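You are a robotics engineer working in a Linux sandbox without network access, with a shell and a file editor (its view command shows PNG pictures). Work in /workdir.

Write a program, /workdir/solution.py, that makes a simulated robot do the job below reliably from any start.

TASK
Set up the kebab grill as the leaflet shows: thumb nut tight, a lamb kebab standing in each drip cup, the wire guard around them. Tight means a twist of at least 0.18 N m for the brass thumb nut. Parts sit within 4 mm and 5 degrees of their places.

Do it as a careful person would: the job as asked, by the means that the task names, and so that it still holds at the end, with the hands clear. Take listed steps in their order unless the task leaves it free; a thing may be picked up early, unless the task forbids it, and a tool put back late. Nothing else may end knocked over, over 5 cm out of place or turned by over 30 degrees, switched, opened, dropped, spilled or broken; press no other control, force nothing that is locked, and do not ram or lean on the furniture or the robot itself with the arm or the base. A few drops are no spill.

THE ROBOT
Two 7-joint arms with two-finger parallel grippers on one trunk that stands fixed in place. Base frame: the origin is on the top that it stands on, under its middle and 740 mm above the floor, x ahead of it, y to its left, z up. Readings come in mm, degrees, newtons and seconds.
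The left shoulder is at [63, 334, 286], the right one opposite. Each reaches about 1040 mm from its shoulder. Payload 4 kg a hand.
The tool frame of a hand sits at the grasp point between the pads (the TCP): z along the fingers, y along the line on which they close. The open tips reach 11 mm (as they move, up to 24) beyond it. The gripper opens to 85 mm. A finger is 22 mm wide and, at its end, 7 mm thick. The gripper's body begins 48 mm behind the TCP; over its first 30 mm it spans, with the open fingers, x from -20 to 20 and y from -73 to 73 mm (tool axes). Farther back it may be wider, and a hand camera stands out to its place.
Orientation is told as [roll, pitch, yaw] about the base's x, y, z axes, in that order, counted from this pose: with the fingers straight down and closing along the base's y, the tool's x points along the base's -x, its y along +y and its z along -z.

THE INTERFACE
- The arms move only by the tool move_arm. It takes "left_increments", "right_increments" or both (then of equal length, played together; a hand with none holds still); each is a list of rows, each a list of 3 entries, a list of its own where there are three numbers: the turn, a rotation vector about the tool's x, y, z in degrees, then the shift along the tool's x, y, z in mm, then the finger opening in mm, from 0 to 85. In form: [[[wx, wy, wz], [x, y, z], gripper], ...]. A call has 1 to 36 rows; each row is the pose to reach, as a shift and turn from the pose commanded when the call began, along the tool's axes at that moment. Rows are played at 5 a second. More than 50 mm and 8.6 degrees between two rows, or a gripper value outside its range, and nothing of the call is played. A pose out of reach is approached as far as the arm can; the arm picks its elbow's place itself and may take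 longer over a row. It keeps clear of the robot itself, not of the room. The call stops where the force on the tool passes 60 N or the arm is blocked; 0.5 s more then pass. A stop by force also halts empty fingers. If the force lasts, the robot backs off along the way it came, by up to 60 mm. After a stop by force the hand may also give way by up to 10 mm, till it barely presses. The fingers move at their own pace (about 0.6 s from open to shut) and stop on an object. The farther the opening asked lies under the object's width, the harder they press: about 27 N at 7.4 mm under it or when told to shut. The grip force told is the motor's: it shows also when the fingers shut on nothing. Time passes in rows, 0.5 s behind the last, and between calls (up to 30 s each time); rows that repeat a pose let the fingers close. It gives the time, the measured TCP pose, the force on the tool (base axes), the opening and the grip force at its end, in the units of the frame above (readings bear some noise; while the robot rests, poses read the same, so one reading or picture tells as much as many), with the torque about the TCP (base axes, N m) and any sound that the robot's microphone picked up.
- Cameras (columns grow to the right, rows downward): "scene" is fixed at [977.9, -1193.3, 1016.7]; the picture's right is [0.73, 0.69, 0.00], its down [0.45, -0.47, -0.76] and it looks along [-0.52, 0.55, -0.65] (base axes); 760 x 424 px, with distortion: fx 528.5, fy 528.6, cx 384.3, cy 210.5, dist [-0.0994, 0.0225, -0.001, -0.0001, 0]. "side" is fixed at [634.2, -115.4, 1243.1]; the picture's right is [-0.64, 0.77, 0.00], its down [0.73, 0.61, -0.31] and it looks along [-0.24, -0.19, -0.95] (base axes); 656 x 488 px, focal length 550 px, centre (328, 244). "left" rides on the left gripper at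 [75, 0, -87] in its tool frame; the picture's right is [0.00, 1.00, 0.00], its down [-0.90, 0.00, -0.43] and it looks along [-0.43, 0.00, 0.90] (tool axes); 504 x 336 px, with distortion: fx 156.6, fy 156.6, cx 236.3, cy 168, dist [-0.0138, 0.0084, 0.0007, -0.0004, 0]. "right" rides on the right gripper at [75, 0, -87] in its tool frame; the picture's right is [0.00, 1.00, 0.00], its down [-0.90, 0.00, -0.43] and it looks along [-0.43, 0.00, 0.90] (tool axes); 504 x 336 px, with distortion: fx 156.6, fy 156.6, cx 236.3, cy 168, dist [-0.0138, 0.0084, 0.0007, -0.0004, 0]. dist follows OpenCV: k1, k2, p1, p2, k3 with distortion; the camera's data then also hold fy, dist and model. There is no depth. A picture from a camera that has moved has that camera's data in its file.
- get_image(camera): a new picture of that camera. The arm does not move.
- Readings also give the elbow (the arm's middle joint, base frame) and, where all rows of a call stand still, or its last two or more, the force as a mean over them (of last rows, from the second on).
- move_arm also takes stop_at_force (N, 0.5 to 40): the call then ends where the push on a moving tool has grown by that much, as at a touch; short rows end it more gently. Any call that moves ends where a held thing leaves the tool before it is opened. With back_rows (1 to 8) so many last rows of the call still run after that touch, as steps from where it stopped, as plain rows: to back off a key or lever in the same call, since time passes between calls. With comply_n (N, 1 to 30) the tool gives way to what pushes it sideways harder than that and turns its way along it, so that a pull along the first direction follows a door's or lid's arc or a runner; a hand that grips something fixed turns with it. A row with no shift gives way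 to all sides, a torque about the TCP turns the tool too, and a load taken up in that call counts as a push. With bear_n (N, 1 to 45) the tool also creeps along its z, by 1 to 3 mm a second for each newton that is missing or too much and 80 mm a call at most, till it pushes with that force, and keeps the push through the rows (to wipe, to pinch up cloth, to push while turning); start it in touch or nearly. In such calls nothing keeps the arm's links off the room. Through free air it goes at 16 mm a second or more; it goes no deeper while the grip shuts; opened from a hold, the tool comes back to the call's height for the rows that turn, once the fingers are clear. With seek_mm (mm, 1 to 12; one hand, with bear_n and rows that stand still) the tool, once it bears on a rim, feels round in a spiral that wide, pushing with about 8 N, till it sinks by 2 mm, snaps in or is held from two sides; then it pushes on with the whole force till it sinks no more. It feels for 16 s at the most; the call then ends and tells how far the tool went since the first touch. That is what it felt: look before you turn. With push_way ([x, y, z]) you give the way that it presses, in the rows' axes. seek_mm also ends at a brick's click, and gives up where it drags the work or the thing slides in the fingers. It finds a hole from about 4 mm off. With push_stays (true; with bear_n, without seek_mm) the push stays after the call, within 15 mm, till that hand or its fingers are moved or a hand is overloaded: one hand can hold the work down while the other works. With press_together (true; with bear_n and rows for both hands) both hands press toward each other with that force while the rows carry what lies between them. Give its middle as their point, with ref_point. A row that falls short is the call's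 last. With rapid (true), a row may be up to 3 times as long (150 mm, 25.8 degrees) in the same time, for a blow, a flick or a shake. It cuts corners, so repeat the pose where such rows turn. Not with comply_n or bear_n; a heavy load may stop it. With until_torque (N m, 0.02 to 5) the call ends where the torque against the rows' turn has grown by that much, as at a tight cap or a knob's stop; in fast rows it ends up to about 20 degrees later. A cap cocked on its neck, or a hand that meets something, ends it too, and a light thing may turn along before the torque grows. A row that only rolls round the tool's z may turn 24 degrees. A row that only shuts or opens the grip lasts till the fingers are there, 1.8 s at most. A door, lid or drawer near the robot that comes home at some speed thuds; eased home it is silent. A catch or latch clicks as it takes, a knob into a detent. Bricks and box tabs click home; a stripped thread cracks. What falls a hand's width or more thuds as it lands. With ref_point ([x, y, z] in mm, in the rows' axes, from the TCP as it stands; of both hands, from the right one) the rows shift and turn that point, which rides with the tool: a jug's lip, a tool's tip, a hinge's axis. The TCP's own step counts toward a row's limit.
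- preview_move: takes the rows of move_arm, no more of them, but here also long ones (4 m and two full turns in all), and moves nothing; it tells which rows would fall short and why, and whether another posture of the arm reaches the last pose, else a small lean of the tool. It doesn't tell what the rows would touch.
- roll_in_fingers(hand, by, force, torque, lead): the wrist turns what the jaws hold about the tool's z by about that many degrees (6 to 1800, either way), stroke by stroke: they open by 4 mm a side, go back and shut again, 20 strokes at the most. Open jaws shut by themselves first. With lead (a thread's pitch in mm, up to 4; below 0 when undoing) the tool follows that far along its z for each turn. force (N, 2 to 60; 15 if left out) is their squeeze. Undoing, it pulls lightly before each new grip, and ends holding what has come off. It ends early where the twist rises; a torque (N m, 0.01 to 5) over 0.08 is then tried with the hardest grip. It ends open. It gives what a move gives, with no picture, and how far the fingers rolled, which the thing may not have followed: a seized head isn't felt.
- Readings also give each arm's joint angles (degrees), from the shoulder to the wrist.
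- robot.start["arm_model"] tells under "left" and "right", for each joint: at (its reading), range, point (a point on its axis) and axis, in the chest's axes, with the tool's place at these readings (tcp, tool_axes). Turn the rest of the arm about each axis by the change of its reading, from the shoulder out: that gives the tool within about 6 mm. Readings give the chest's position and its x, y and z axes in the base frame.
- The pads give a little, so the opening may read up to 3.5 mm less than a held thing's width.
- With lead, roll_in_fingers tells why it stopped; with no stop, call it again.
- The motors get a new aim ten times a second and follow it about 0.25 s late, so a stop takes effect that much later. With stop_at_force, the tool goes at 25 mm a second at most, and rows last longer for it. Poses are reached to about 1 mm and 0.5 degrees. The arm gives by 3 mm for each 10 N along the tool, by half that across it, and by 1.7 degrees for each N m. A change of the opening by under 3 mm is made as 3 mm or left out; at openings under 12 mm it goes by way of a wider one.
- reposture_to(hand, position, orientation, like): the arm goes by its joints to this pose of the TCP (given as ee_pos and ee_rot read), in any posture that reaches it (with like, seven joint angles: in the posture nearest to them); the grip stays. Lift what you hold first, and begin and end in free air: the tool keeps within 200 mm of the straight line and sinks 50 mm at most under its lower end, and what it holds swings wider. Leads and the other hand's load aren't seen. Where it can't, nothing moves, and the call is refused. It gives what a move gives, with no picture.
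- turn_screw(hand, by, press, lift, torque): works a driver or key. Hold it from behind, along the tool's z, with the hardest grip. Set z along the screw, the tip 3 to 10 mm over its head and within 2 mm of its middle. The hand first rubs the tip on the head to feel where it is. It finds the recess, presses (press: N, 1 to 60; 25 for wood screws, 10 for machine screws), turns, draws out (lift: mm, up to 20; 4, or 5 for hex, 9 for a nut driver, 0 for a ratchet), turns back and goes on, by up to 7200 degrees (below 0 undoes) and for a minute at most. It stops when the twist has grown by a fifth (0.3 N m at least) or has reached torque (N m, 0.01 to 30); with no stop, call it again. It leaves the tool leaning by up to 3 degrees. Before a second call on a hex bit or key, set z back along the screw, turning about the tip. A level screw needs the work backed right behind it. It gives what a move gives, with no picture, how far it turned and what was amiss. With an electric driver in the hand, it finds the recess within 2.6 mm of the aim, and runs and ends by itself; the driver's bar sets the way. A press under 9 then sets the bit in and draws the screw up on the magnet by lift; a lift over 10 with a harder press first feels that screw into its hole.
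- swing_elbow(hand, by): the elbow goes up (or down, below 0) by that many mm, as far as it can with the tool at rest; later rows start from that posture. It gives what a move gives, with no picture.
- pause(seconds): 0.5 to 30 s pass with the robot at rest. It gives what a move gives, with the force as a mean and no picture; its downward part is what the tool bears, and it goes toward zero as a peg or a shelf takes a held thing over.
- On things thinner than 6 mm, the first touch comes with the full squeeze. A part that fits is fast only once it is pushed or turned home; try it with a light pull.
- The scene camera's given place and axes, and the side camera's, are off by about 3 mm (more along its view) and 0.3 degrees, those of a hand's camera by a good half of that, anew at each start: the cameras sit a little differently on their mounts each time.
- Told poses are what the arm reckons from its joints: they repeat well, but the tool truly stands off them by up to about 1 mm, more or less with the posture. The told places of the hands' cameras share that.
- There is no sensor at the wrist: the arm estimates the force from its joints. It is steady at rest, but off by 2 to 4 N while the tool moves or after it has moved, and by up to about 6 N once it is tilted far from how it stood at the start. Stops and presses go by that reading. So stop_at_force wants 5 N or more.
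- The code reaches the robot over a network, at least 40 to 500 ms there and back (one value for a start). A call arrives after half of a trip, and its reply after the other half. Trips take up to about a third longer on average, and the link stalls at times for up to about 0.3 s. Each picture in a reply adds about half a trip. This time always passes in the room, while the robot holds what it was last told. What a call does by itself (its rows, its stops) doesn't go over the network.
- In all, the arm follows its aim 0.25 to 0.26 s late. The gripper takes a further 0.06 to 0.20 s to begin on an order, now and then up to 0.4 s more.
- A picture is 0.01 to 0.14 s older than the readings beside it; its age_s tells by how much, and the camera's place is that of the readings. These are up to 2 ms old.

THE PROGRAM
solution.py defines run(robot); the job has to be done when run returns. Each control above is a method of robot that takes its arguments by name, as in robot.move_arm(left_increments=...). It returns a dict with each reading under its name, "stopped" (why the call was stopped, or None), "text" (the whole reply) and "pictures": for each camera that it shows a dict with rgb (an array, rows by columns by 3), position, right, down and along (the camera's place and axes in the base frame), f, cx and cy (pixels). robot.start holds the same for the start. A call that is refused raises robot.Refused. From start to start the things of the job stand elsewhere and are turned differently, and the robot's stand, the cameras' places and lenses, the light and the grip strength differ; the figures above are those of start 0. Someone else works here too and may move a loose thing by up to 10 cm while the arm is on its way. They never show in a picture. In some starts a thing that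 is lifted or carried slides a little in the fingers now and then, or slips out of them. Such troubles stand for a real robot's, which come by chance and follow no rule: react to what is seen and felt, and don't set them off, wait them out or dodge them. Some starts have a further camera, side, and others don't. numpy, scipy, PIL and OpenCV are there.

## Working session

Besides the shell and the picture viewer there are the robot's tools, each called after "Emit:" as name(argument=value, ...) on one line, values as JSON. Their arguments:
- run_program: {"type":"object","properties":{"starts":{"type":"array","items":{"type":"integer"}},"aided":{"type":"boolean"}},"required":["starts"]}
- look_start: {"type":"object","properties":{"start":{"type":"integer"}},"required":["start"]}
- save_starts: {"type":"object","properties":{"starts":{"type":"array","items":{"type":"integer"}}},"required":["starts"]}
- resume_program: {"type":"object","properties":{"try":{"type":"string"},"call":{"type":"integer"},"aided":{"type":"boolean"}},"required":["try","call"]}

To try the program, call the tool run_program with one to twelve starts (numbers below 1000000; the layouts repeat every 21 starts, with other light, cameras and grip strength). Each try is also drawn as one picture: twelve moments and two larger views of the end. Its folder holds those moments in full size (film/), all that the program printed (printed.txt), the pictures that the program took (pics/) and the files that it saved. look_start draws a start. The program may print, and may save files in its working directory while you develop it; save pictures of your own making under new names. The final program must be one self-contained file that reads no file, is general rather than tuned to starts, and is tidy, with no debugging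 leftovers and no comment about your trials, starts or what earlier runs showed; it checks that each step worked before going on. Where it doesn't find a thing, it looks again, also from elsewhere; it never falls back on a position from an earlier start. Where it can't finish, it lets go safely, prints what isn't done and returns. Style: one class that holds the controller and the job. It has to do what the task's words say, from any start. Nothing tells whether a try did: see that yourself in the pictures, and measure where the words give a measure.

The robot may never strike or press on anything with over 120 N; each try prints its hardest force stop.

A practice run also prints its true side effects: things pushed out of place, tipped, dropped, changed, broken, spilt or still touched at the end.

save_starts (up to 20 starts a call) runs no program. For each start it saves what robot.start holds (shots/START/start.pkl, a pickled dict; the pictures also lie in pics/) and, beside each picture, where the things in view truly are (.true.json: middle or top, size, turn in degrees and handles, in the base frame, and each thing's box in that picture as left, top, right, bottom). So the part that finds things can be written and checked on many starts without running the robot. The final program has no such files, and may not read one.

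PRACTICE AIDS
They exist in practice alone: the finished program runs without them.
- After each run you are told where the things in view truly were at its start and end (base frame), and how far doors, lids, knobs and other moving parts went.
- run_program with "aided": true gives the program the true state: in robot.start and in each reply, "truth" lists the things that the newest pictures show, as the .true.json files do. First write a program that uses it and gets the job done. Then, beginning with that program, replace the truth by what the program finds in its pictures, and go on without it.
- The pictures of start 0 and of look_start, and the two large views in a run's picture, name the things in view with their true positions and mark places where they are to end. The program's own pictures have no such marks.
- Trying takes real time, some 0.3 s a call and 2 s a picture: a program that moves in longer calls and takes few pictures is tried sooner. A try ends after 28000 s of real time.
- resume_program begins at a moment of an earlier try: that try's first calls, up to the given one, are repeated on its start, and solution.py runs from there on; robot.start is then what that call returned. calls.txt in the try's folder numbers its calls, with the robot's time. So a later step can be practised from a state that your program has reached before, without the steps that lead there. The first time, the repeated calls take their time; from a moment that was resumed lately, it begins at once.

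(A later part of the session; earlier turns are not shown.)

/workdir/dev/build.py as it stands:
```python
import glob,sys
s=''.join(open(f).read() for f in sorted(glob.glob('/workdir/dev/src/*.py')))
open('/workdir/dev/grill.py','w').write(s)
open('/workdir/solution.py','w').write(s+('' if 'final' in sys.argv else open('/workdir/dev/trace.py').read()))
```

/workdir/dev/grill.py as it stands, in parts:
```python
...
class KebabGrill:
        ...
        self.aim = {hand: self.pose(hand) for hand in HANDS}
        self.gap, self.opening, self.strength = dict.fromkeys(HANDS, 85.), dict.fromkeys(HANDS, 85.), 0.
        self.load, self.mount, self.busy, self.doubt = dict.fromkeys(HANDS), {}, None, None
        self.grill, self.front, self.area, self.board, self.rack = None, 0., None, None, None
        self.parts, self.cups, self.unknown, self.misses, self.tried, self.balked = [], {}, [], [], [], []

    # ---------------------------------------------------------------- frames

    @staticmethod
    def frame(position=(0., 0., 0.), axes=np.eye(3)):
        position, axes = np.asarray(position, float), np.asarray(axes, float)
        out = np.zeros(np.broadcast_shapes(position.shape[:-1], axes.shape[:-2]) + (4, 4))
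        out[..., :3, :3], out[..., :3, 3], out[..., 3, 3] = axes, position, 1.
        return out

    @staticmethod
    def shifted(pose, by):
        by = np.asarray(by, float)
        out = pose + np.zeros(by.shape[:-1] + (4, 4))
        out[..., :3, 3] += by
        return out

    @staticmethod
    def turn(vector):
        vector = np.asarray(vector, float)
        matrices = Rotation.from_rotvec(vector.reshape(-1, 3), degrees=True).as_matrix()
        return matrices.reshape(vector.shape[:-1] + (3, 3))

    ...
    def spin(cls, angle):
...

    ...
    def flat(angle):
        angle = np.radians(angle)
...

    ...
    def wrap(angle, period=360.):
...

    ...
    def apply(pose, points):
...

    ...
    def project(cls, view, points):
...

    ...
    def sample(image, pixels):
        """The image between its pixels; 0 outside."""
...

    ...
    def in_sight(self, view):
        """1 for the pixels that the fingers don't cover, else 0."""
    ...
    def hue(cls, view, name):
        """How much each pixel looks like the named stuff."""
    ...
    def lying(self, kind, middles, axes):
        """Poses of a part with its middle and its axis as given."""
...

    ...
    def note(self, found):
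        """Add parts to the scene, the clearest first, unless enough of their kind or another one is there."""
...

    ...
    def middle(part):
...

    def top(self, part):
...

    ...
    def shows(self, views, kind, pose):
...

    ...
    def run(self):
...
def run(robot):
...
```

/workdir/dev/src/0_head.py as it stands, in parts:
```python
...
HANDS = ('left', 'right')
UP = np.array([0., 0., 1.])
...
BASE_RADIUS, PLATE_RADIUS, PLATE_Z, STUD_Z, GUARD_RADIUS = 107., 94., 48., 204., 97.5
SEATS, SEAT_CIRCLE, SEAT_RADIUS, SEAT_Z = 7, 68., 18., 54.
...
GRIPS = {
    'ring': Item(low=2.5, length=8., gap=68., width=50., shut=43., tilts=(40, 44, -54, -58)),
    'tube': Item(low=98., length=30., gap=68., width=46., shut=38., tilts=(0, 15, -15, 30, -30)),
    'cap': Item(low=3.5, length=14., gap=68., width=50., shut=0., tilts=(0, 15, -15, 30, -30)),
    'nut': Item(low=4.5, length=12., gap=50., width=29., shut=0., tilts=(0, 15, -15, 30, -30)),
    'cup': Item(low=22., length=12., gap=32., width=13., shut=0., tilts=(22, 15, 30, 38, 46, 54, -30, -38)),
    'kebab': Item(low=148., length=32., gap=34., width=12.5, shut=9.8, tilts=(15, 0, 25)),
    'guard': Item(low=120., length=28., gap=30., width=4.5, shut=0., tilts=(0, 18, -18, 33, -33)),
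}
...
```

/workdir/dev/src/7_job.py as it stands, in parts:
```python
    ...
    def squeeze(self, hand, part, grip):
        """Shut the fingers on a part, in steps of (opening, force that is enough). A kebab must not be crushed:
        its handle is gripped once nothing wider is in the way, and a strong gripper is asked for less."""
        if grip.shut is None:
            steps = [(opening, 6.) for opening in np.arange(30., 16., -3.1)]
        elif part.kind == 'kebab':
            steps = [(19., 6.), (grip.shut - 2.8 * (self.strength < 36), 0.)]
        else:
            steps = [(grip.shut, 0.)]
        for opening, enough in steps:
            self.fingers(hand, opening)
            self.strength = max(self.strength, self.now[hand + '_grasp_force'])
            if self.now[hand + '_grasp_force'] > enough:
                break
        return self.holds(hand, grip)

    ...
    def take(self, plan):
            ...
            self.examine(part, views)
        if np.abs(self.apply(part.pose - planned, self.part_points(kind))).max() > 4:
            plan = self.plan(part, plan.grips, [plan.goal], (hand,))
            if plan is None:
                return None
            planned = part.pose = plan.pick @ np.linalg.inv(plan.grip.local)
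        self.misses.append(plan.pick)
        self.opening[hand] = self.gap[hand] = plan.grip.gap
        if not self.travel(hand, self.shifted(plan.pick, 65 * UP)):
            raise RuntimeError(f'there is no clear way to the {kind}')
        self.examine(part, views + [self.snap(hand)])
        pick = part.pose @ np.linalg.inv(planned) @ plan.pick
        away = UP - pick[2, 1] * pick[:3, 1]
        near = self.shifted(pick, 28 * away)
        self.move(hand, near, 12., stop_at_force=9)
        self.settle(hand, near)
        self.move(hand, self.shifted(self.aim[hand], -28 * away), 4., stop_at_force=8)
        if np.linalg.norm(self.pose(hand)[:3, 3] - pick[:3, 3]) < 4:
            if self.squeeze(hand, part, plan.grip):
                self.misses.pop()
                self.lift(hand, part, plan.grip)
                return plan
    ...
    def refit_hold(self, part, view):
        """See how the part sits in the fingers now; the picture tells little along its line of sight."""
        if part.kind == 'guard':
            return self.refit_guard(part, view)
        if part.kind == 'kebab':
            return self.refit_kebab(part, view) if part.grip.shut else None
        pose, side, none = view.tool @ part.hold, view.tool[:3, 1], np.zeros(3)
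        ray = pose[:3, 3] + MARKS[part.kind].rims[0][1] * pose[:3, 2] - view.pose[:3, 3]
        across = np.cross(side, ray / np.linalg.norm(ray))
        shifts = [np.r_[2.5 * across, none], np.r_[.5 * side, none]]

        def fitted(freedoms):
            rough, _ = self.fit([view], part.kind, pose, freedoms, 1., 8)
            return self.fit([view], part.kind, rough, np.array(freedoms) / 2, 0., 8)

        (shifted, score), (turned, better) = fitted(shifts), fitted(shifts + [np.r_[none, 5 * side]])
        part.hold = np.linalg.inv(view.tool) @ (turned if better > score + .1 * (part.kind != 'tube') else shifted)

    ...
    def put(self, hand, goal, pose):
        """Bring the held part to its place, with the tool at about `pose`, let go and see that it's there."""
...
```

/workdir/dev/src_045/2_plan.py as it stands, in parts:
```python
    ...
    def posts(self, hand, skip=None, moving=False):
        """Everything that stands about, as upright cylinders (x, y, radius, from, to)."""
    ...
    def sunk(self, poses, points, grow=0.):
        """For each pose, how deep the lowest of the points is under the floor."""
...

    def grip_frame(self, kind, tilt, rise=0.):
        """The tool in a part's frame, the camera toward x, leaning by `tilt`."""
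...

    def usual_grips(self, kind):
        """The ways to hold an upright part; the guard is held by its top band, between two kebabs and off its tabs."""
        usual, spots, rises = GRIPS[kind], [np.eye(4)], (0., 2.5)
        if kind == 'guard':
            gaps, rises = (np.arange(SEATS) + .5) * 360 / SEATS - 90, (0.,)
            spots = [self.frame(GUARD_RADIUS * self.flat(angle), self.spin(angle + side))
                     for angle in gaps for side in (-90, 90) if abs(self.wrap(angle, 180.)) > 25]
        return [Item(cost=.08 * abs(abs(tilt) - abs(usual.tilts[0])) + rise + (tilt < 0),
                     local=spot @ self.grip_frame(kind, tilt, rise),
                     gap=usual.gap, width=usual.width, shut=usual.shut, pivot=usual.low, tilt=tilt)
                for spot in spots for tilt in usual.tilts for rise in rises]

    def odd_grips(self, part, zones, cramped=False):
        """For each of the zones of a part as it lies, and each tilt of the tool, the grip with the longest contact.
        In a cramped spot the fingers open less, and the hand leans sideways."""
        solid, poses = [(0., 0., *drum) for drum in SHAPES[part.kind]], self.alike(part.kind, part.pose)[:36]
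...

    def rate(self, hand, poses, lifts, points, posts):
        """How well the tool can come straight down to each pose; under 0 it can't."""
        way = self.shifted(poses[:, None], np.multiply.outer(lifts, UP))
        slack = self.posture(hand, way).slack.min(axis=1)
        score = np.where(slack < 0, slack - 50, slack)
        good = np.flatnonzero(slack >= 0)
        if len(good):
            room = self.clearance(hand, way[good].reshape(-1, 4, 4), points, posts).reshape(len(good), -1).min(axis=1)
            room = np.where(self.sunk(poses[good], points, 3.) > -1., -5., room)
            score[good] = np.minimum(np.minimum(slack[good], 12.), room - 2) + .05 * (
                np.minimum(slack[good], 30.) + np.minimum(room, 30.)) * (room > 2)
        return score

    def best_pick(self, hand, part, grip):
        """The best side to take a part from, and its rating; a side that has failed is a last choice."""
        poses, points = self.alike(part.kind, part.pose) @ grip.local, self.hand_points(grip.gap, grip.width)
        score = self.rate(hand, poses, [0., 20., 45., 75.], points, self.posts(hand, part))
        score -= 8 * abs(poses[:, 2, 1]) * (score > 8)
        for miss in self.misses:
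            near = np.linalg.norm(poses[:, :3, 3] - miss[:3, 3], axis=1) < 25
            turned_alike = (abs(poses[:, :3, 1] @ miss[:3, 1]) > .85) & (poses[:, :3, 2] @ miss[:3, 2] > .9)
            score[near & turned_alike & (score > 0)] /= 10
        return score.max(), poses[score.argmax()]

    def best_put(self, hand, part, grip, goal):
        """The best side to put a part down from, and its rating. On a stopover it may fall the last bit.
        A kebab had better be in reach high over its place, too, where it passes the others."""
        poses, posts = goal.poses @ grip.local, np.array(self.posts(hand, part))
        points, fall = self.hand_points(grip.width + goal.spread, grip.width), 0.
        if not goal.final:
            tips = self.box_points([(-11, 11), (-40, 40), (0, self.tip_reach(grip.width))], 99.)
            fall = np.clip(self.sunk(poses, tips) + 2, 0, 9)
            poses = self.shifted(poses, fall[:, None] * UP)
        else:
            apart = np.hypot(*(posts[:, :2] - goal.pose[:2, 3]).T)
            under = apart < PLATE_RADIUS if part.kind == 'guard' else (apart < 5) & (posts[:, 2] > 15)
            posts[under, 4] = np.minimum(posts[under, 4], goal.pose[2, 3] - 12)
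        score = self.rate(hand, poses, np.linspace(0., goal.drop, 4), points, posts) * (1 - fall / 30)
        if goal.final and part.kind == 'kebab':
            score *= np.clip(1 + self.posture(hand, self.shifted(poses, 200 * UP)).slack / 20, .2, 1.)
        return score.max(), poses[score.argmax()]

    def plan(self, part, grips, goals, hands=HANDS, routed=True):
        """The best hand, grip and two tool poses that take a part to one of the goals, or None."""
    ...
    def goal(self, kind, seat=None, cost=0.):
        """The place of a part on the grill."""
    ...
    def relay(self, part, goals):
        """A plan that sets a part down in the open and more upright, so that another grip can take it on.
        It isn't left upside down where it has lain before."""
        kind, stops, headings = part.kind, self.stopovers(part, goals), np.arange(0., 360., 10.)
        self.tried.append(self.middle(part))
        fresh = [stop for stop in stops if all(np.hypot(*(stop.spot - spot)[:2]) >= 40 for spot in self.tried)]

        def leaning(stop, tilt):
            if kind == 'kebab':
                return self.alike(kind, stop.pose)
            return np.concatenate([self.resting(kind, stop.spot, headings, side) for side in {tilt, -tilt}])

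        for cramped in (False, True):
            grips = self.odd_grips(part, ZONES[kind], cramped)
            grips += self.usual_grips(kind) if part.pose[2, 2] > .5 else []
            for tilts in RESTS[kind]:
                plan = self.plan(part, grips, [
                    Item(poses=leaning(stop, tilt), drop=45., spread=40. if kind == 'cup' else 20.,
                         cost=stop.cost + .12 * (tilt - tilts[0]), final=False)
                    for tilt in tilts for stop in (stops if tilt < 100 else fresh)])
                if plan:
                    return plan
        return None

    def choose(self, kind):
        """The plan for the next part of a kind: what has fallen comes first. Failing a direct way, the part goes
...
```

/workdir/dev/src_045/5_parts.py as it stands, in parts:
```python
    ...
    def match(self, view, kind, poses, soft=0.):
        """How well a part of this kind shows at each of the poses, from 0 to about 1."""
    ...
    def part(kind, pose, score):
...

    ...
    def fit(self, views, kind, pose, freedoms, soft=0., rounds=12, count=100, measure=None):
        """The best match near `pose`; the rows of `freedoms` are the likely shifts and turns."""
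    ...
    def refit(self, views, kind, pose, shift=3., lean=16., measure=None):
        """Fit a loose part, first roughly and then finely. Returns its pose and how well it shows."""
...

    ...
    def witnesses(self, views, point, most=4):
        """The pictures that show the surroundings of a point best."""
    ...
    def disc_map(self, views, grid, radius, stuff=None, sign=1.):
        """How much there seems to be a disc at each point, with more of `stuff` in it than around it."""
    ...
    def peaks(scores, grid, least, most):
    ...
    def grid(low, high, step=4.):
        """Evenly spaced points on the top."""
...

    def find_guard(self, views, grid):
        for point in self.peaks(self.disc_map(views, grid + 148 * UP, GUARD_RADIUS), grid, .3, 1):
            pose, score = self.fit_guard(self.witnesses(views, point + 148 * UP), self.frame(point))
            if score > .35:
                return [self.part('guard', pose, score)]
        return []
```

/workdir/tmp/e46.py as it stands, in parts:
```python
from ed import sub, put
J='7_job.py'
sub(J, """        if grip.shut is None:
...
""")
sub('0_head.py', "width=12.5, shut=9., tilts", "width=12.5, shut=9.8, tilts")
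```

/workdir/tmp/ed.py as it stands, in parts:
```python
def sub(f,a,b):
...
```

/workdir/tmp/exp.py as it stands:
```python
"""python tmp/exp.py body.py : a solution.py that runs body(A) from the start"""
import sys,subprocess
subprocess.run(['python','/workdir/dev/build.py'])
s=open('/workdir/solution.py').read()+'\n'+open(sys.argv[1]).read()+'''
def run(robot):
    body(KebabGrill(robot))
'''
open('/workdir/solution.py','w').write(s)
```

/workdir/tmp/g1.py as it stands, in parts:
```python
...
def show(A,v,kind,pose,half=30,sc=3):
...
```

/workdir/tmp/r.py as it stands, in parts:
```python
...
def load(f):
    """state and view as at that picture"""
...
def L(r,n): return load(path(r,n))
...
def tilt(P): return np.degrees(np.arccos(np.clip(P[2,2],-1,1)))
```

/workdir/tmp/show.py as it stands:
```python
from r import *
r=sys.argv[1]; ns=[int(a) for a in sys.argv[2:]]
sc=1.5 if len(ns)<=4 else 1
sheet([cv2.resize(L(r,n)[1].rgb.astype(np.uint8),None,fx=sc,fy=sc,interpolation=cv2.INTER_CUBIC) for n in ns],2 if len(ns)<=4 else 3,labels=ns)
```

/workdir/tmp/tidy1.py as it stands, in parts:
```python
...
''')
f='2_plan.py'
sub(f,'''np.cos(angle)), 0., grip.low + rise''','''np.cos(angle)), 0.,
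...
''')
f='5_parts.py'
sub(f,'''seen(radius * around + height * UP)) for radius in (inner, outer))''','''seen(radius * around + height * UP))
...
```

```bash
cd /workdir/tmp; cat > e47.py <<'EOF'
from ed import sub, put
J='7_job.py'
sub(J, "(self.strength < 36)", "(self.strength < 31)")
put('5_parts.py', 'fit_guard', '''
    def fit_tabs(self, views, pose):
        """The guard's pose with x toward one of its two black tabs, and how well these show."""
        poses = pose @ self.frame(axes=self.spin(np.arange(-90., 90.)))
        marks = np.array([(x, y, 145.) for y in (-20., -10., 0., 10., 20.) for x in (-112., -106., 106., 112.)])
        weights = np.repeat([-1.5, 1., 1., 1., -1.5], 4)
        dark = 0.
        for view in views:
            pixels = self.project(view, self.apply(poses, marks))
            cool = np.clip(1 - 8 * self.sample(self.hue(view, 'warmth'), pixels), 0, 1)
            shown = self.sample(self.in_sight(view), pixels).reshape(-1, 5, 4).min(axis=1)
            dark += (self.sample(self.hue(view, 'black'), pixels) * cool * np.tile(shown, 5)) @ weights
        dark = ndimage.gaussian_filter1d(dark, 1.5, mode='wrap')
        return poses[dark.argmax()], dark.max()

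    def fit_guard(self, views, pose, shift=4.):
        pose, score = self.fit(views, 'guard', pose, np.diag([shift, shift, 1., 1., 1., 0.])[:5], 1.)
        return self.fit_tabs(views, pose)[0], score
''')
put('5_parts.py', 'find_guard', '''
    def find_guard(self, views, grid):
        for point in self.peaks(self.disc_map(views, grid + 148 * UP, GUARD_RADIUS), grid, .3, 1):
            pose, score = self.fit_guard(self.witnesses(views, point + 148 * UP), self.frame(point))
            if score > .35:
                return [self.part('guard', pose, score)]
        return []

    def find_lying_guard(self, views, grid):
        """The guard on its side; the tabs tell which end is its top."""
        middles, axes = grid[::5, ::5].reshape(-1, 1, 3) + 100 * UP, self.flat(np.arange(0., 180., 15.))
        poses = self.lying('guard', middles, axes + 0 * middles).reshape(-1, 4, 4)
        scores = sum(self.match(view, 'guard', poses, 2.5) for view in views)
        rough, _ = max((self.refit(views, 'guard', pose, 8., 8.) for pose in poses[np.argsort(-scores)[:6]]),
                       key=lambda fit: fit[1])
        ends = [self.refit(views, 'guard', rough @ end, 3., 2.)
                for end in (np.eye(4), self.frame(148 * UP, self.turn([180., 0., 0.])))]
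        pose, score = max(ends, key=lambda fit: self.fit_tabs(views, fit[0])[1])
        return [self.part('guard', self.fit_tabs(views, pose)[0], score)] if score > .3 else []
''')
EOF
python e47.py; cd ..; python dev/build.py; cd tmp; cat > t41.py <<'EOF'
from r import *
import re
def test(r,ns,pt,tag):
    A,_=L(r,ns[-1]); views=[L(r,n)[1] for n in ns]; pt=np.array(pt); grid=A.grid(pt-280,pt+280)
    t=time.time()
    middles, axes = grid[::5, ::5].reshape(-1, 1, 3) + 100 * UP, A.flat(np.arange(0., 180., 15.))
    poses = A.lying('guard', middles, axes + 0 * middles).reshape(-1, 4, 4)
    scores = sum(A.match(view, 'guard', poses, 2.5) for view in views)
    t1=time.time()-t
    fits=[A.refit(views, 'guard', pose, 8., 8.) for pose in poses[np.argsort(-scores)[:6]]]
    print(tag,np.sort(-scores)[:6]*-25,[round(f[1],2) for f in fits],'%.1f %.1f'%(t1,time.time()-t))
    rough=max(fits,key=lambda f:f[1])[0]
    for end in (np.eye(4), A.frame(148 * UP, A.turn([180., 0., 0.]))):
        p,s=A.refit(views, 'guard', rough @ end, 3., 2.); q,d=A.fit_tabs(views,p)
        print('   ',p[:3,3]+74*p[:3,2],100*p[:3,2],'%.2f tabs %.1f'%(s,d),100*q[:3,0])
r='046_start127'
test(r,[126,127,128,129],[335,-26,0],'a')
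test(r,[152,153,154,155],[325,0,0],'b')
test(r,[162,163,164,165],[325,-300,0],'c')
test(r,[166,167,168,169],[325,-900,0],'d')
test(r,[170,171,172,173],[325,300,0],'e')
test(r,[178,179,180,181],[55,0,0],'f')
test(r,[138,139,140,141],[325,-600,0],'g')
EOF
python t41.py; ls /workdir/runs/046_start127/*.pkl | sed -n '126,195p' | xargs -n1 basename | tr '\n' ' '
```

```text
a [26.7 26.5 25.9 25.4 25.4 25.3] [np.float64(0.46), np.float64(0.21), np.float64(0.45), np.float64(0.2), np.float64(0.14), np.float64(0.46)] 1.6 3.1
    [299.1  91.  101.9] [100.    1.9   0.3] 0.46 tabs 5.3 [  1.9 -99.4 -10.4]
    [295.1  92.8 102. ] [-100.    -2.2   -0. ] 0.30 tabs 2.9 [  1.4 -64.3 -76.6]
b [26.3 26.2 26.  25.2 24.9 24.3] [np.float64(0.17), np.float64(0.18), np.float64(0.19), np.float64(0.2), np.float64(0.19), np.float64(0.2)] 1.6 3.1
    [282.9  -3.7 108.7] [ -1.5 100.   -1.1] 0.20 tabs 6.8 [27.5  1.5 96.1]
    [283.9   5.1 111. ] [  2.6 -99.9  -3.1] 0.23 tabs 3.4 [ 13.8   3.4 -99. ]
c [21.4 21.4 21.1 20.9 19.8 19.7] [np.float64(0.28), np.float64(0.14), np.float64(0.15), np.float64(0.24), np.float64(0.25), np.float64(0.14)] 1.6 3.1
    [ 306.8 -534.9   65.5] [-97.8  -0.1  20.9] 0.28 tabs 8.1 [13.8 74.8 65. ]
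    [ 300.1 -531.4   71.6] [ 96.7  -2.  -25.6] 0.15 tabs 1.3 [  8.4 -91.8  38.8]
d [22.5 21.8 21.  20.8 20.5 20.2] [np.float64(0.19), np.float64(0.13), np.float64(0.17), np.float64(0.14), np.float64(0.16), np.float64(0.12)] 1.6 3.0
    [ 283.7 -652.3   95.2] [99.4 -9.  -6.6] 0.19 tabs 0.4 [-11.  -87.8 -46.6]
    [ 283.4 -650.3   92.5] [-99.5   5.3   8. ] 0.12 tabs 1.4 [ -9.  -80.5 -58.6]
e [18.6 17.4 16.6 16.5 16.4 15.5] [np.float64(0.33), np.float64(0.37), np.float64(0.15), np.float64(0.14), np.float64(0.17), np.float64(0.2)] 1.5 2.9
    [298.4  90.3 101.6] [100.    2.    0.3] 0.37 tabs 7.3 [  2.  -97.8 -20.8]
    [294.6  89.6 101.8] [-100.    -2.2   -0.1] 0.21 tabs 1.9 [  1.9 -83.8 -54.5]
f [25.  24.2 24.1 24.  23.5 23.4] [np.float64(0.17), np.float64(0.21), np.float64(0.18), np.float64(0.19), np.float64(0.21), np.float64(0.14)] 1.6 3.0
    [ 30.  227.7  88.2] [99.9 -2.1  3.2] 0.21 tabs 1.7 [  3.6  79.8 -60.1]
    [ 29.2 225.6  83.9] [-99.9   4.2   1.1] 0.09 tabs 1.5 [ -2.8 -43.7 -89.9]
g [27.7 27.  26.1 25.2 24.9 23.8] [np.float64(0.19), np.float64(0.15), np.float64(0.19), np.float64(0.18), np.float64(0.16), np.float64(0.2)] 1.5 3.0
    [ 315.1 -419.6   98.4] [-16.8  96.6 -19.8] 0.20 tabs 2.5 [34.5 24.6 90.6]
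    [ 314.9 -418.8   99.1] [ 16.2 -97.2  17.3] 0.07 tabs 3.0 [ 68.9  -1.4 -72.5]
126_look_round.pkl 127_look_round.pkl 128_look_round.pkl 129_look_round.pkl 130_seated.pkl 131_seated.pkl 132_seated.pkl 133_seated.pkl 134_seated.pkl 135_seated.pkl 136_seated.pkl 137_seated.pkl 138_look_round.pkl 139_look_round.pkl 140_look_round.pkl 141_look_round.pkl 142_seated.pkl 143_seated.pkl 144_seated.pkl 145_seated.pkl 146_seated.pkl 147_seated.pkl 148_seated.pkl 149_seated.pkl 150_seated.pkl 151_seated.pkl 152_look_round.pkl 153_look_round.pkl 154_look_round.pkl 155_look_round.pkl 156_seated.pkl 157_seated.pkl 158_seated.pkl 159_seated.pkl 160_seated.pkl 161_seated.pkl 162_look_round.pkl 163_look_round.pkl 164_look_round.pkl 165_look_round.pkl 166_look_round.pkl 167_look_round.pkl 168_look_round.pkl 169_look_round.pkl 170_look_round.pkl 171_look_round.pkl 172_look_round.pkl 173_look_round.pkl 174_look_round.pkl 175_look_round.pkl 176_look_round.pkl 177_look_round.pkl 178_look_round.pkl 179_look_round.pkl 180_look_round.pkl 181_look_round.pkl 182_look_round.pkl 183_look_round.pkl 184_look_round.pkl 185_look_round.pkl 186_seated.pkl 187_seated.pkl 188_look_round.pkl 189_look_round.pkl 190_look_round.pkl 191_look_round.pkl 192_look_round.pkl 193_look_round.pkl 194_look_round.pkl 195_look_round.pkl 
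```

```bash
cd /workdir/tmp; cat > e48.py <<'EOF'
from ed import sub, put
put('5_parts.py', 'find_lying_guard', '''
    def find_lying_guard(self, views, grid):
        """The guard on its side; the tabs tell which end is its top."""
        middles, axes = grid[::4, ::4].reshape(-1, 1, 3) + 100 * UP, self.flat(np.arange(0., 180., 12.))
        poses = self.lying('guard', middles, axes + 0 * middles).reshape(-1, 4, 4)
        scores = sum(self.match(view, 'guard', poses, 2.) for view in views)
        rough, _ = max((self.fit(views, 'guard', pose, np.diag([8., 8., 0., 0., 0., 5.])[[0, 1, 5]], .7, 5, 48)
                        for pose in poses[np.argsort(-scores)[:40]]), key=lambda fit: fit[1])
        ends = [self.refit(views, 'guard', rough @ end, 4., 4.)
                for end in (np.eye(4), self.frame(148 * UP, self.turn([180., 0., 0.])))]
        pose, score = max(ends, key=lambda fit: fit[1] + self.fit_tabs(views, fit[0])[1] / 40)
        return [self.part('guard', self.fit_tabs(views, pose)[0], score)] if score > .34 else []
''')
sub('5_parts.py', """                return [self.part('guard', pose, score)]
        return []
""", """                return [self.part('guard', pose, score)]
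        return self.find_lying_guard(views, grid) if views else []
""")
sub('0_head.py', "tilts=(0, 18, -18, 33, -33)", "tilts=(0, 18, -18, 33, -33, 45, 55)")
sub('2_plan.py', "grips += self.usual_grips(kind) if part.pose[2, 2] > .5 else []", "grips += self.usual_grips(kind) if part.pose[2, 2] > .5 or kind == 'guard' else []")
EOF
python e48.py; cd ..; python dev/build.py; cd tmp; cat > t42.py <<'EOF'
from r import *
def test(r,ns,pt,tag,plan=False):
    A,_=L(r,ns[-1]); views=[L(r,n)[1] for n in ns]; pt=np.array(pt); grid=A.grid(pt-280,pt+280)
    t=time.time(); o=A.find_guard(views,grid)
    print(tag,[(A.middle(p),100*p.pose[:3,2],100*p.pose[:3,0],round(p.score,2)) for p in o],'%.1f'%(time.time()-t))
    if plan:
        A.unknown=[]; A.note(o); t=time.time()
        try: r=A.choose('guard')
        except RuntimeError as e: print(e); return
        P=r.put@np.linalg.inv(r.grip.local)
        print(r.hand,r.grip.tilt,r.score,'pick',r.pick[:3,3],100*r.pick[:3,2],100*r.pick[:3,1],'put',r.put[:3,3],100*r.put[:3,2],P[:3,3],tilt(P),'%.1f'%(time.time()-t))
r='046_start127'
test(r,[126,127,128,129],[335,-26,0],'a',True)
test(r,[152,153,154,155],[325,0,0],'b')
test(r,[162,163,164,165],[325,-300,0],'c')
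test(r,[166,167,168,169],[325,-900,0],'d')
test(r,[170,171,172,173],[325,300,0],'e')
test(r,[178,179,180,181],[55,0,0],'f')
test(r,[138,139,140,141],[325,-600,0],'g')
test(r,[182,183,184,185],[55,-300,0],'h')
test(r,[192,193,194,195],[55,300,0],'i')
EOF
python t42.py
```

```text
a [(array([299.1,  91. , 101.9]), array([100. ,   2. ,   0.3]), array([  2. , -99.4, -10.5]), np.float64(0.46))] 5.5
left -33 7.372020559121475 pick [369.5 178.7  56.1] [-83.1 -30.9 -46.1] [  1.5 -84.3  53.8] put [377.3  90.2 146. ] [  1.4 -54.4 -83.9] [280.  80.  -0.] 0.0 0.6
b [(array([299.2,  90.2, 101. ]), array([100. ,   2.1,   0.1]), array([  2.1, -99.4, -10.5]), np.float64(0.41))] 5.4
c [] 5.6
d [] 5.3
e [(array([298.5,  90.3, 101.5]), array([100. ,   2. ,   0.4]), array([  2. , -97.8, -20.8]), np.float64(0.37))] 5.2
f [] 5.3
g [] 5.4
h [] 5.4
i [] 5.5
```

```bash
cd /workdir/tmp; cat > e49.py <<'EOF'
from ed import sub, put
P='2_plan.py'; J='7_job.py'
sub('0_head.py', "tilts=(0, 18, -18, 33, -33, 45, 55)", "tilts=(0, 18, -18, 33, -33, -45, -55)")
put(P, 'usual_grips', '''
    def usual_grips(self, kind):
        """The ways to hold an upright part; the guard is held by its top band, between two kebabs and off its tabs."""
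        usual, rises = GRIPS[kind], (0., 2.5)
        spots = [(np.eye(4), tilt) for tilt in usual.tilts]
        if kind == 'guard':
            gaps, rises = (np.arange(SEATS) + .5) * 360 / SEATS - 90, (0.,)
            spots = [(self.frame(GUARD_RADIUS * self.flat(angle), self.spin(angle + side)), tilt)
                     for angle, side, tilt in itertools.product(gaps, (-90, 90), usual.tilts)
                     if all(abs(self.wrap(angle + reach, 180.)) > 25 for reach in (0., side * tilt / 200))]
        return [Item(cost=.08 * abs(abs(tilt) - abs(usual.tilts[0])) + rise + (tilt < 0),
                     local=spot @ self.grip_frame(kind, tilt, rise),
                     gap=usual.gap, width=usual.width, shut=usual.shut, pivot=usual.low, tilt=tilt)
                for spot, tilt in spots for rise in rises]
''')
sub(P, '''    def rate(self, hand, poses, lifts, points, posts):
        """How well the tool can come straight down to each pose; under 0 it can't."""
        way = self.shifted(poses[:, None], np.multiply.outer(lifts, UP))
''', '''    @staticmethod
    def open_side(part):
        """The direction from which the fingers come to a part."""
        return part.pose[:3, 2] if part.kind == 'guard' else UP

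    def rate(self, hand, poses, shifts, points, posts):
        """How well the tool can pass the given shifts from each pose; under 0 it can't."""
        way = self.shifted(poses[:, None], shifts)
''')
sub(P, "            room = np.where(self.sunk(poses[good], points, 3.) > -1., -5., room)\n",
       "            room = np.where(self.sunk(way[good][:, [0, -1]], points, 3.).max(axis=1) > -1., -5., room)\n")
sub(P, "        score = self.rate(hand, poses, [0., 20., 45., 75.], points, self.posts(hand, part))\n",
       "        shifts = np.array([0 * UP, 20 * UP, 45 * UP, 75 * UP, 65 * self.open_side(part)])\n"
       "        score = self.rate(hand, poses, shifts, points, self.posts(hand, part))\n")
sub(P, "np.linspace(0., goal.drop, 4), points", "np.linspace(0., goal.drop * UP, 4), points")
sub(J, "self.shifted(plan.pick, 65 * UP)):", "self.shifted(plan.pick, 65 * self.open_side(part))):")
sub(J, "        away = UP - pick[2, 1] * pick[:3, 1]\n", "        away = np.cross(pick[:3, 1], np.cross(self.open_side(part), pick[:3, 1]))\n")
EOF
python e49.py; cd ..; python dev/build.py; grep -n "self.rate(" dev/src/*.py; cd tmp; cat > t43.py <<'EOF'
from r import *
r='046_start127'
A,_=L(r,129); views=[L(r,n)[1] for n in (126,127,128,129)]; pt=np.array([335,-26,0.]); grid=A.grid(pt-280,pt+280)
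o=A.find_guard(views,grid); A.unknown=[]; A.note(o); g=o[0]; P0=g.pose.copy(); mid=A.middle(g)
for head,roll in [(0,0),(0,60),(45,20),(90,0),(135,40),(180,0),(225,90),(270,0),(315,30)]:
    R=A.spin(float(head))@P0[:3,:3]@A.spin(float(roll)); g.pose=A.frame(mid+[0,40*(head>0),0]-74*R[:,2],R); t=time.time(); A.tried=[]
    try: r=A.choose('guard')
    except RuntimeError as e: print(head,roll,e); continue
    P=r.put@np.linalg.inv(r.grip.local)
    print(head,roll,r.hand,r.grip.tilt,'%.1f'%r.score,'pick',r.pick[:3,3],100*r.pick[:3,2],100*r.pick[:3,1],'put',100*r.put[:3,2],P[:3,3],'%.1f'%(time.time()-t))
EOF
python t43.py
```

```text
dev/src/2_plan.py:148:        score = self.rate(hand, poses, shifts, points, self.posts(hand, part))
dev/src/2_plan.py:169:        score = self.rate(hand, poses, np.linspace(0., goal.drop * UP, 4), points, posts) * (1 - fall / 30)
dev/src/3_vision.py:106:            score = self.rate(hand, self.shifted(poses, -15 * UP), [0.], self.body_points(hand), self.posts(hand))
0 0 left -45 5.3 pick [371.   15.1 162.2] [-69.8 -39.4 -59.8] [  1.5 -84.3  53.8] put [ 53.   46.8 -70.7] [380.  80.   0.] 1.3
0 60 right -55 9.2 pick [369.6  -5.4 107.2] [-57.2   1.3 -82. ] [  2.  -99.9  -3. ] put [-67.7  46.1 -57.4] [380.  80.   0.] 1.3
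45 20 left -33 10.2 pick [416.3 118.  130.9] [-49.5 -68.6 -53.4] [ 70.3 -67.7  21.8] put [ 53.9  -8.1 -83.9] [280.  80.   0.] 0.4
90 0 no hand gets a grip on a guard
135 40 no hand gets a grip on a guard
180 0 right -55 0.9 pick [229.1 207.4 161.4] [ 56.3  45.2 -69.2] [-1.5 84.3 53.8] put [-71.9  39.2 -57.4] [280.  80.   0.] 1.5
225 90 left -45 6.0 pick [319.4  13.6 121.3] [ 54.2  45.7 -70.5] [-71.7  68.9 -10.5] put [-24.2 -66.4 -70.7] [380.  80.   0.] 0.6
270 0 right -45 6.6 pick [223.2  59.  162.2] [-39.4  69.8 -59.8] [-84.3  -1.5  53.8] put [-46.8  53.  -70.7] [280.  80.   0.] 2.0
315 30 right -18 12.9 pick [418.7 151.4 101.6] [-69.4  64.9 -31.1] [-69.3 -72.    4.5] put [ 30.3   6.1 -95.1] [280.  80.  -0.] 1.0
```

```bash
cd /workdir/tmp; python - <<'EOF'
from ed import sub
sub('3_vision.py', "self.shifted(poses, -15 * UP), [0.], self", "poses, [-15 * UP], self")
EOF
sed -n 88,112p ../dev/src/3_vision.py; cat > b7.py <<'EOF'
def body(A):
    import pickle
    d = pickle.load(open('/workdir/runs/046_start127/125_lift_guard.pkl', 'rb'))
    A.__dict__.update(d['state'])
    A.aim = {h: A.pose(h) for h in HANDS}
    A.prepare = lambda: None
    A.run()
EOF
ls /workdir/runs/046_start127/125*; grep -n "b[0-9].py\|pickle" b[1-5].py | head
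```

```text
            view.sight = cv2.erode(view.sight, np.ones((3, 3)), borderValue=0)
        return view.sight

    def viewpoints(self, target, distance, hands, heading, slant, side):
        """Hands and poses from which their cameras look down on `target`, the best first."""
        headings, tilts, rays = (grid.ravel() for grid in np.meshgrid(
            np.arange(0., 360., 15.), [-25., -10., 5., 20., 35.], [0., 12., 22.]))
        axes = self.facing(headings, tilts)
        ray = (axes @ np.c_[-np.sin(np.radians(rays)), 0 * rays, np.cos(np.radians(rays))][..., None])[..., 0]
        poses = self.frame(target - distance * ray - axes @ CAMERA, axes)
        slants = np.degrees(np.arccos(np.clip(-ray[:, 2], -1, 1)))
        cost = .3 * abs(slants - slant) + .1 * abs(rays - 12) + .03 * abs(tilts)
        if heading is not None:
            cost += .15 * abs(self.wrap(headings - heading, 180.))
        if side is not None:
            cost += .15 * abs(self.wrap(self.bearing(-ray) - side))
        spots = []
        for hand in hands:
            score = self.rate(hand, poses, [-15 * UP], self.body_points(hand), self.posts(hand))
            roll = abs(self.posture(hand, poses).roll - self.posture(hand, self.aim[hand]).roll)
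            merit = score - cost - .015 * roll + 3 * (hand == self.busy)
            spots += [Item(merit=merit[index], hand=hand, pose=poses[index]) for index in np.flatnonzero(score > 0)]
        return sorted(spots, key=lambda spot: -spot.merit)

    def look(self, target, distance, hands=HANDS, heading=None, slant=0., side=None):
/workdir/runs/046_start127/125_lift_guard.pkl
```

```bash
cd /workdir; python tmp/exp.py tmp/b7.py; python -c "import ast;ast.parse(open('solution.py').read())"
```

```text
(no output)
```

Emit:
resume_program(try="046_start127", call=596, aided=true)

```text
start 127: the program ran to its end; ended at 1359 s after 6 calls; force stops 0; side effects: kebab0 broken; kebab3 broken; picture: runs/047_start127/film.png
truly, at the start (base frame, mm): orange grill base middle [295.0, -300.0, 102.0], turned 90.0 degrees; ceramic ring middle [194.0, -484.0, 9.0], turned -20.0 degrees; glass tube middle [186.0, -611.0, 65.0], turned 93.0 degrees; tube cap middle [282.0, -503.0, 17.0], turned 93.0 degrees; drip cup middle [400.0, -792.0, 17.0], turned 35.0 degrees; lamb kebab middle [433.0, -129.0, 100.0], turned 90.0 degrees; drip cup middle [463.0, -644.0, 27.0], turned -145.0 degrees; lamb kebab middle [373.0, -132.0, 100.0], turned 140.0 degrees; drip cup middle [425.0, -553.0, 27.0], turned 90.0 degrees; lamb kebab middle [313.0, -129.0, 100.0], turned -170.0 degrees; drip cup middle [487.0, -486.0, 18.0], turned 163.0 degrees; lamb kebab middle [257.0, -133.0, 100.0], turned -120.0 degrees; drip cup middle [296.0, -703.0, 27.0], turned 84.0 degrees; lamb kebab middle [407.0, -81.0, 100.0], turned -70.0 degrees; drip cup middle [246.0, -794.0, 17.0], turned -96.0 degrees; lamb kebab middle [347.0, -77.0, 100.0], turned -20.0 degrees
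truly, at the end (base frame, mm): orange grill base middle [295.0, -300.0, 102.0], turned 90.0 degrees; ceramic ring middle [296.0, -300.0, 56.0], turned -80.0 degrees; glass tube middle [295.0, -301.0, 123.0], turned 13.0 degrees; tube cap middle [294.0, -300.0, 189.0], turned -127.0 degrees; drip cup middle [234.0, -330.0, 65.0], turned 100.0 degrees; lamb kebab middle [344.0, -246.0, 148.0], turned 40.0 degrees; drip cup middle [338.0, -246.0, 65.0], turned -162.0 degrees; lamb kebab middle [340.0, -356.0, 148.0], turned 110.0 degrees; drip cup middle [364.0, -301.0, 65.0], turned 161.0 degrees; lamb kebab middle [361.0, -302.0, 148.0], turned 110.0 degrees; drip cup middle [280.0, -233.0, 65.0], turned -129.0 degrees; lamb kebab middle [235.0, -265.0, 148.0], turned -50.0 degrees; drip cup middle [234.0, -270.0, 65.0], turned -36.0 degrees; lamb kebab middle [279.0, -236.0, 148.0], turned -105.0 degrees; drip cup middle [280.0, -367.0, 65.0], turned -50.0 degrees; lamb kebab middle [277.0, -363.0, 148.0], turned 160.0 degrees
Not done: 1 guard (Can't get local object 'body.<locals>.<lambda>')
```

```bash
cd /workdir; sed -i 's/    A.prepare = lambda: None/    KebabGrill.prepare = lambda s: None/' tmp/b7.py; python tmp/exp.py tmp/b7.py
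```

```text
(no output)
```

Emit:
resume_program(try="046_start127", call=596, aided=true)

```text
start 127: the program ran to its end; ended at 1785 s after 191 calls; force stops 0; side effects: kebab0 broken; kebab3 broken; picture: runs/048_start127/film.png
truly, at the start (base frame, mm): orange grill base middle [295.0, -300.0, 102.0], turned 90.0 degrees; ceramic ring middle [194.0, -484.0, 9.0], turned -20.0 degrees; glass tube middle [186.0, -611.0, 65.0], turned 93.0 degrees; tube cap middle [282.0, -503.0, 17.0], turned 93.0 degrees; drip cup middle [400.0, -792.0, 17.0], turned 35.0 degrees; lamb kebab middle [433.0, -129.0, 100.0], turned 90.0 degrees; drip cup middle [463.0, -644.0, 27.0], turned -145.0 degrees; lamb kebab middle [373.0, -132.0, 100.0], turned 140.0 degrees; drip cup middle [425.0, -553.0, 27.0], turned 90.0 degrees; lamb kebab middle [313.0, -129.0, 100.0], turned -170.0 degrees; drip cup middle [487.0, -486.0, 18.0], turned 163.0 degrees; lamb kebab middle [257.0, -133.0, 100.0], turned -120.0 degrees; drip cup middle [296.0, -703.0, 27.0], turned 84.0 degrees; lamb kebab middle [407.0, -81.0, 100.0], turned -70.0 degrees; drip cup middle [246.0, -794.0, 17.0], turned -96.0 degrees; lamb kebab middle [347.0, -77.0, 100.0], turned -20.0 degrees
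truly, at the end (base frame, mm): orange grill base middle [295.0, -300.0, 102.0], turned 90.0 degrees; ceramic ring middle [296.0, -300.0, 56.0], turned -80.0 degrees; glass tube middle [295.0, -301.0, 123.0], turned 13.0 degrees; tube cap middle [294.0, -300.0, 189.0], turned -127.0 degrees; drip cup middle [234.0, -330.0, 65.0], turned 100.0 degrees; lamb kebab middle [344.0, -246.0, 148.0], turned 40.0 degrees; drip cup middle [338.0, -246.0, 65.0], turned -162.0 degrees; lamb kebab middle [340.0, -356.0, 148.0], turned 110.0 degrees; drip cup middle [364.0, -301.0, 65.0], turned 161.0 degrees; lamb kebab middle [361.0, -302.0, 148.0], turned 110.0 degrees; drip cup middle [280.0, -233.0, 65.0], turned -129.0 degrees; lamb kebab middle [235.0, -265.0, 148.0], turned -50.0 degrees; drip cup middle [234.0, -270.0, 65.0], turned -36.0 degrees; lamb kebab middle [279.0, -236.0, 148.0], turned -105.0 degrees; drip cup middle [280.0, -367.0, 65.0], turned -50.0 degrees; lamb kebab middle [277.0, -363.0, 148.0], turned 160.0 degrees
```

```bash
cd /workdir; cut -c1-220 runs/048_start127/log.txt
```

```text
[1348|0] -- unload 0 guard[333.1 -24.8  45.9]/1
[1359|1] track 1 [ 294.3 -299.2    0. ] -0.3 went 1.3 
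[1363|2] track 5 [ 294.3 -301.     0. ] -0.0 went 2.1 
[1368|2] lean 3.3 score 10.6 
[1368|2] seated 6 kebab[ 232.7 -331.    58. ]/3 [0. 0. 0.] [64.] 
[1372|2] track 7 [ 294.7 -300.5    0. ] 0.1 went 0.8 
[1377|3] lean 3.6 score 10.6 
[1377|3] seated 8 kebab[ 280.1 -367.7   58. ]/4 [0. 0. 0.] [72.] 
[1381|3] track 9 [ 294.8 -299.1    0. ] 0.1 went 1.4 
[1386|4] lean 3.1 score 12.4 
[1386|4] seated 10 kebab[ 337.3 -352.1   58. ]/3 [0. 0. 0.] [65.] 
[1390|4] track 11 [ 295.3 -299.8    0. ] -0.1 went 1.0 
[1393|4] lean 2.4 score 10.9 
[1393|4] seated 12 kebab[ 363.9 -299.9   58. ]/2 [0. 0. 0.] [68.] 
[1393|11] -- search [332.9 -25.4 119.9] 12 fallen [] missing ['guard']
[1432|12] track 13 [ 294.4 -300.3    0. ] -0.0 went 1.1 
[1432|18] -- search [ 295.3 -299.8    0. ] 16 fallen [] missing ['guard']
[1454|19] track 17 [ 294.9 -300.2    0. ] -0.2 went 0.7 
[1458|19] track 21 [ 294.1 -299.8    0. ] -0.3 went 1.0 
[1462|20] lean 3.5 score 12.2 
[1462|20] seated 22 kebab[ 232.3 -329.6   58. ]/3 [0. 0. 0.] [58.] 
[1465|20] track 23 [ 295.4 -299.3    0. ] -0.1 went 1.5 
[1468|20] lean 3.7 score 8.8 
[1468|20] seated 24 kebab[ 234.9 -270.1   58. ]/4 [0. 0. 0.] [44.] 
[1472|20] track 25 [ 295.1 -299.9    0. ] -0.2 went 0.8 
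[1482|21] lean 3.5 score 12.2 
[1482|21] seated 26 kebab[ 280.1 -367.    58. ]/4 [0. 0. 0.] [30.] 
[1486|21] track 27 [ 295.4 -300.     0. ] -0.3 went 0.4 
[1493|21] lean 2.3 score 13.6 
[1493|21] seated 28 kebab[ 364.  -300.3   58. ]/2 [0. 0. 0.] [61.] 
[1493|28] -- search [ 324.4 -600.3    0. ] 28 fallen [] missing ['guard']
[1512|29] track 29 [ 293.8 -298.9    0. ] -0.4 went 2.0 
[1516|29] track 33 [ 294.5 -301.2    0. ] -0.5 went 2.5 
[1521|30] lean 3.4 score 10.6 
[1521|30] seated 34 kebab[ 232.7 -330.6   58. ]/3 [0. 0. 0.] [63.] 
[1524|30] track 35 [ 294.8 -300.6    0. ] -0.1 went 1.1 
[1529|30] lean 3.6 score 10.7 
[1529|30] seated 36 kebab[ 280.  -367.7   58. ]/4 [0. 0. 0.] [70.] 
[1532|31] track 37 [ 295.7 -299.7    0. ] -0.2 went 1.2 
[1536|31] lean 2.4 score 10.8 
[1536|31] seated 38 kebab[ 364.3 -299.9   58. ]/2 [0. 0. 0.] [68.] 
[1536|37] -- search [325.4   0.    0. ] 38 fallen [] missing []
[1536|39] wander 7
[1536|39] == choose guard[225.   88.7 101.5]/90 RELAY guard[380.  80.   0.]/0 left score 5.5 lean 53>45 
[1558|39] examine [39] guard[225.6  89.1 101.5]/90 moved [0.6 0.4 0. ] [25.]
[1562|39] !! examine raised RuntimeError('the guard is not where it was seen')
[1583|40] track 41 [ 294.3 -300.     0. ] -0.2 went 1.5 
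[1587|40] track 45 [ 293.  -300.5    0. ] -0.7 went 1.9 
[1592|41] lean 2.1 score 7.7 
[1592|41] seated 46 kebab[ 279.  -233.8   58. ]/2 [0. 0. 0.] [58.] 
[1596|41] track 47 [ 294.6 -299.2    0. ] -0.2 went 2.6 
[1601|41] lean 3.8 score 10.5 
[1601|41] seated 48 kebab[ 337.8 -245.9   58. ]/4 [0. 0. 0.] [61.] 
[1601|49] -- search [299.6  90.4 101.6] 48 fallen [] missing ['guard']
[1628|50] track 49 [ 294.3 -299.8    0. ] -0.1 went 0.8 
[1628|57] -- search [ 324.6 -299.2    0. ] 52 fallen [] missing ['guard']
[1653|58] track 53 [ 294.3 -299.8    0. ] -0.1 went 0.0 
[1653|64] -- search [ 324.3 -899.8    0. ] 56 fallen [] missing ['guard']
[1674|66] track 57 [ 294.3 -299.8    0. ] -0.1 went 0.0 
[1674|74] -- search [324.3 300.2   0. ] 60 fallen [] missing []
[1674|75] == choose guard[225.   65.2 101.3]/90 RELAY guard[380.  80.   0.]/0 left score 5.7 lean 47>45 
[1688|76] examine [61] guard[224.9  67.2 101.3]/90 moved [-0.1  2.1  0. ] [39.]
[1692|76] examine [61, 62] guard[225.1  67.3 101.3]/90 moved [0.2 0.1 0. ] [39. 47.]
[1704|76] hold 63 foot moved [ 1.4 -6.3 -1.6] turned [1.6 0.3 1.6] 36  
[1704|76] take ok op 5.2 F [1.2, 0.0, -1.5] stop 
[1718|76] -- set_down 63 guard[375.1  85.2   6.7]/3
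[1718|77] == choose guard[375.1  85.2   6.7]/3 seat None right score 16.0 lean 3>0 
[1731|77] examine [64] guard[380.   76.6   0. ]/0 moved [ 4.9 -8.6 -6.7] [66.]
[1735|77] examine [64, 65] guard[380.4  77.7   0. ]/0 moved [0.4 1.1 0. ] [66. 61.]
[1746|78] hold 66 foot moved [ 2.9 -1.1  0.7] turned [-0.  -0.7  0. ] 44  
[1746|78] take ok op 2.8 F [0.5, 0.1, -1.8] stop 
[1750|78] hold 67 foot moved [-0.6  0.9 -0.5] turned [-0.3 -0.1 -0. ] 42  
[1771|78] lower height 0.4 op 2.8 F [0.3, 0.2, -2.1] stop stopped in row 15 (right hand 
[1777|79] track 68 [ 294.4 -300.     0. ] -0.1 went 0.3 
[1777|79] seated 68 guard[ 295.2 -301.4   40. ]/0 [ 0.8 -1.3  0. ] [47.] 
[1785|79] END ring:0 tube:0 cap:0 nut:0 cup:0 kebab:0 guard:0
```

```bash
cd /workdir/tmp; cat > t44.py <<'EOF'
from r import *
def test(r,ns,pt,tag):
    A,_=L(r,ns[-1]); views=[L(r,n)[1] for n in ns]; pt=np.array(pt); grid=A.grid(pt-280,pt+280)
    t=time.time(); o=A.find_guard(views,grid)
    out=[]
    for y in (91,78,66):
        P=A.lying('guard',np.array([299.,y,101.]),np.array([1.,.03,0]))
        p,s=A.refit(views,'guard',P,4.,4.); out.append((p[:3,3]+74*p[:3,2],round(s,2),np.array([100*A.shows([v],'guard',p) for v in views])))
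    print(tag,[(A.middle(p),round(p.score,2)) for p in o],'| near truth',max(out,key=lambda o:o[1]))
r='048_start127'
test(r,[1,2,3,4],[333,-25,0],'a')
test(r,[29,30,31,32],[325,0,0],'b')
test(r,[41,42,43,44],[300,90,0],'c')
test(r,[57,58,59,60],[324,300,0],'d')
for n in (39,40,61,62): test(r,[n],[300,90,0],n)
EOF
python t44.py; python show.py 048_start127 1 4 39 40 41 42 43 44 63
```

```text
a [] | near truth (array([299.2,  91.5, 102.5]), np.float64(0.44), array([46.3, 52.4, 55.6, 52.7]))
b [(array([298.9,  90.5, 101.6]), np.float64(0.39))] | near truth (array([299. ,  91.2, 101.8]), np.float64(0.39), array([55.9, 52.6, 23.4, 53.2]))
c [] | near truth (array([299.4,  67.7, 103. ]), np.float64(0.39), array([28.8, 62.7, 57.3, 33.9]))
d [(array([299. ,  66.9, 101.7]), np.float64(0.38))] | near truth (array([299. ,  66.8, 101.5]), np.float64(0.38), array([41.4, 57.6, 39.8, 42.8]))
39 [] | near truth (array([300. ,  88.5, 104. ]), np.float64(0.24), array([28.]))
40 [(array([297.8,  71.2,  98.7]), np.float64(0.41))] | near truth (array([298.2,  71.2,  98.7]), np.float64(0.41), array([50.4]))
61 [(array([289.2, -17.9,  89.2]), np.float64(0.45))] | near truth (array([298.8,  70.1, 101.4]), np.float64(0.33), array([38.2]))
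62 [(array([299.7,  67.6, 101.8]), np.float64(0.4))] | near truth (array([300.3,  67.7, 102.3]), np.float64(0.41), array([49.3]))
```

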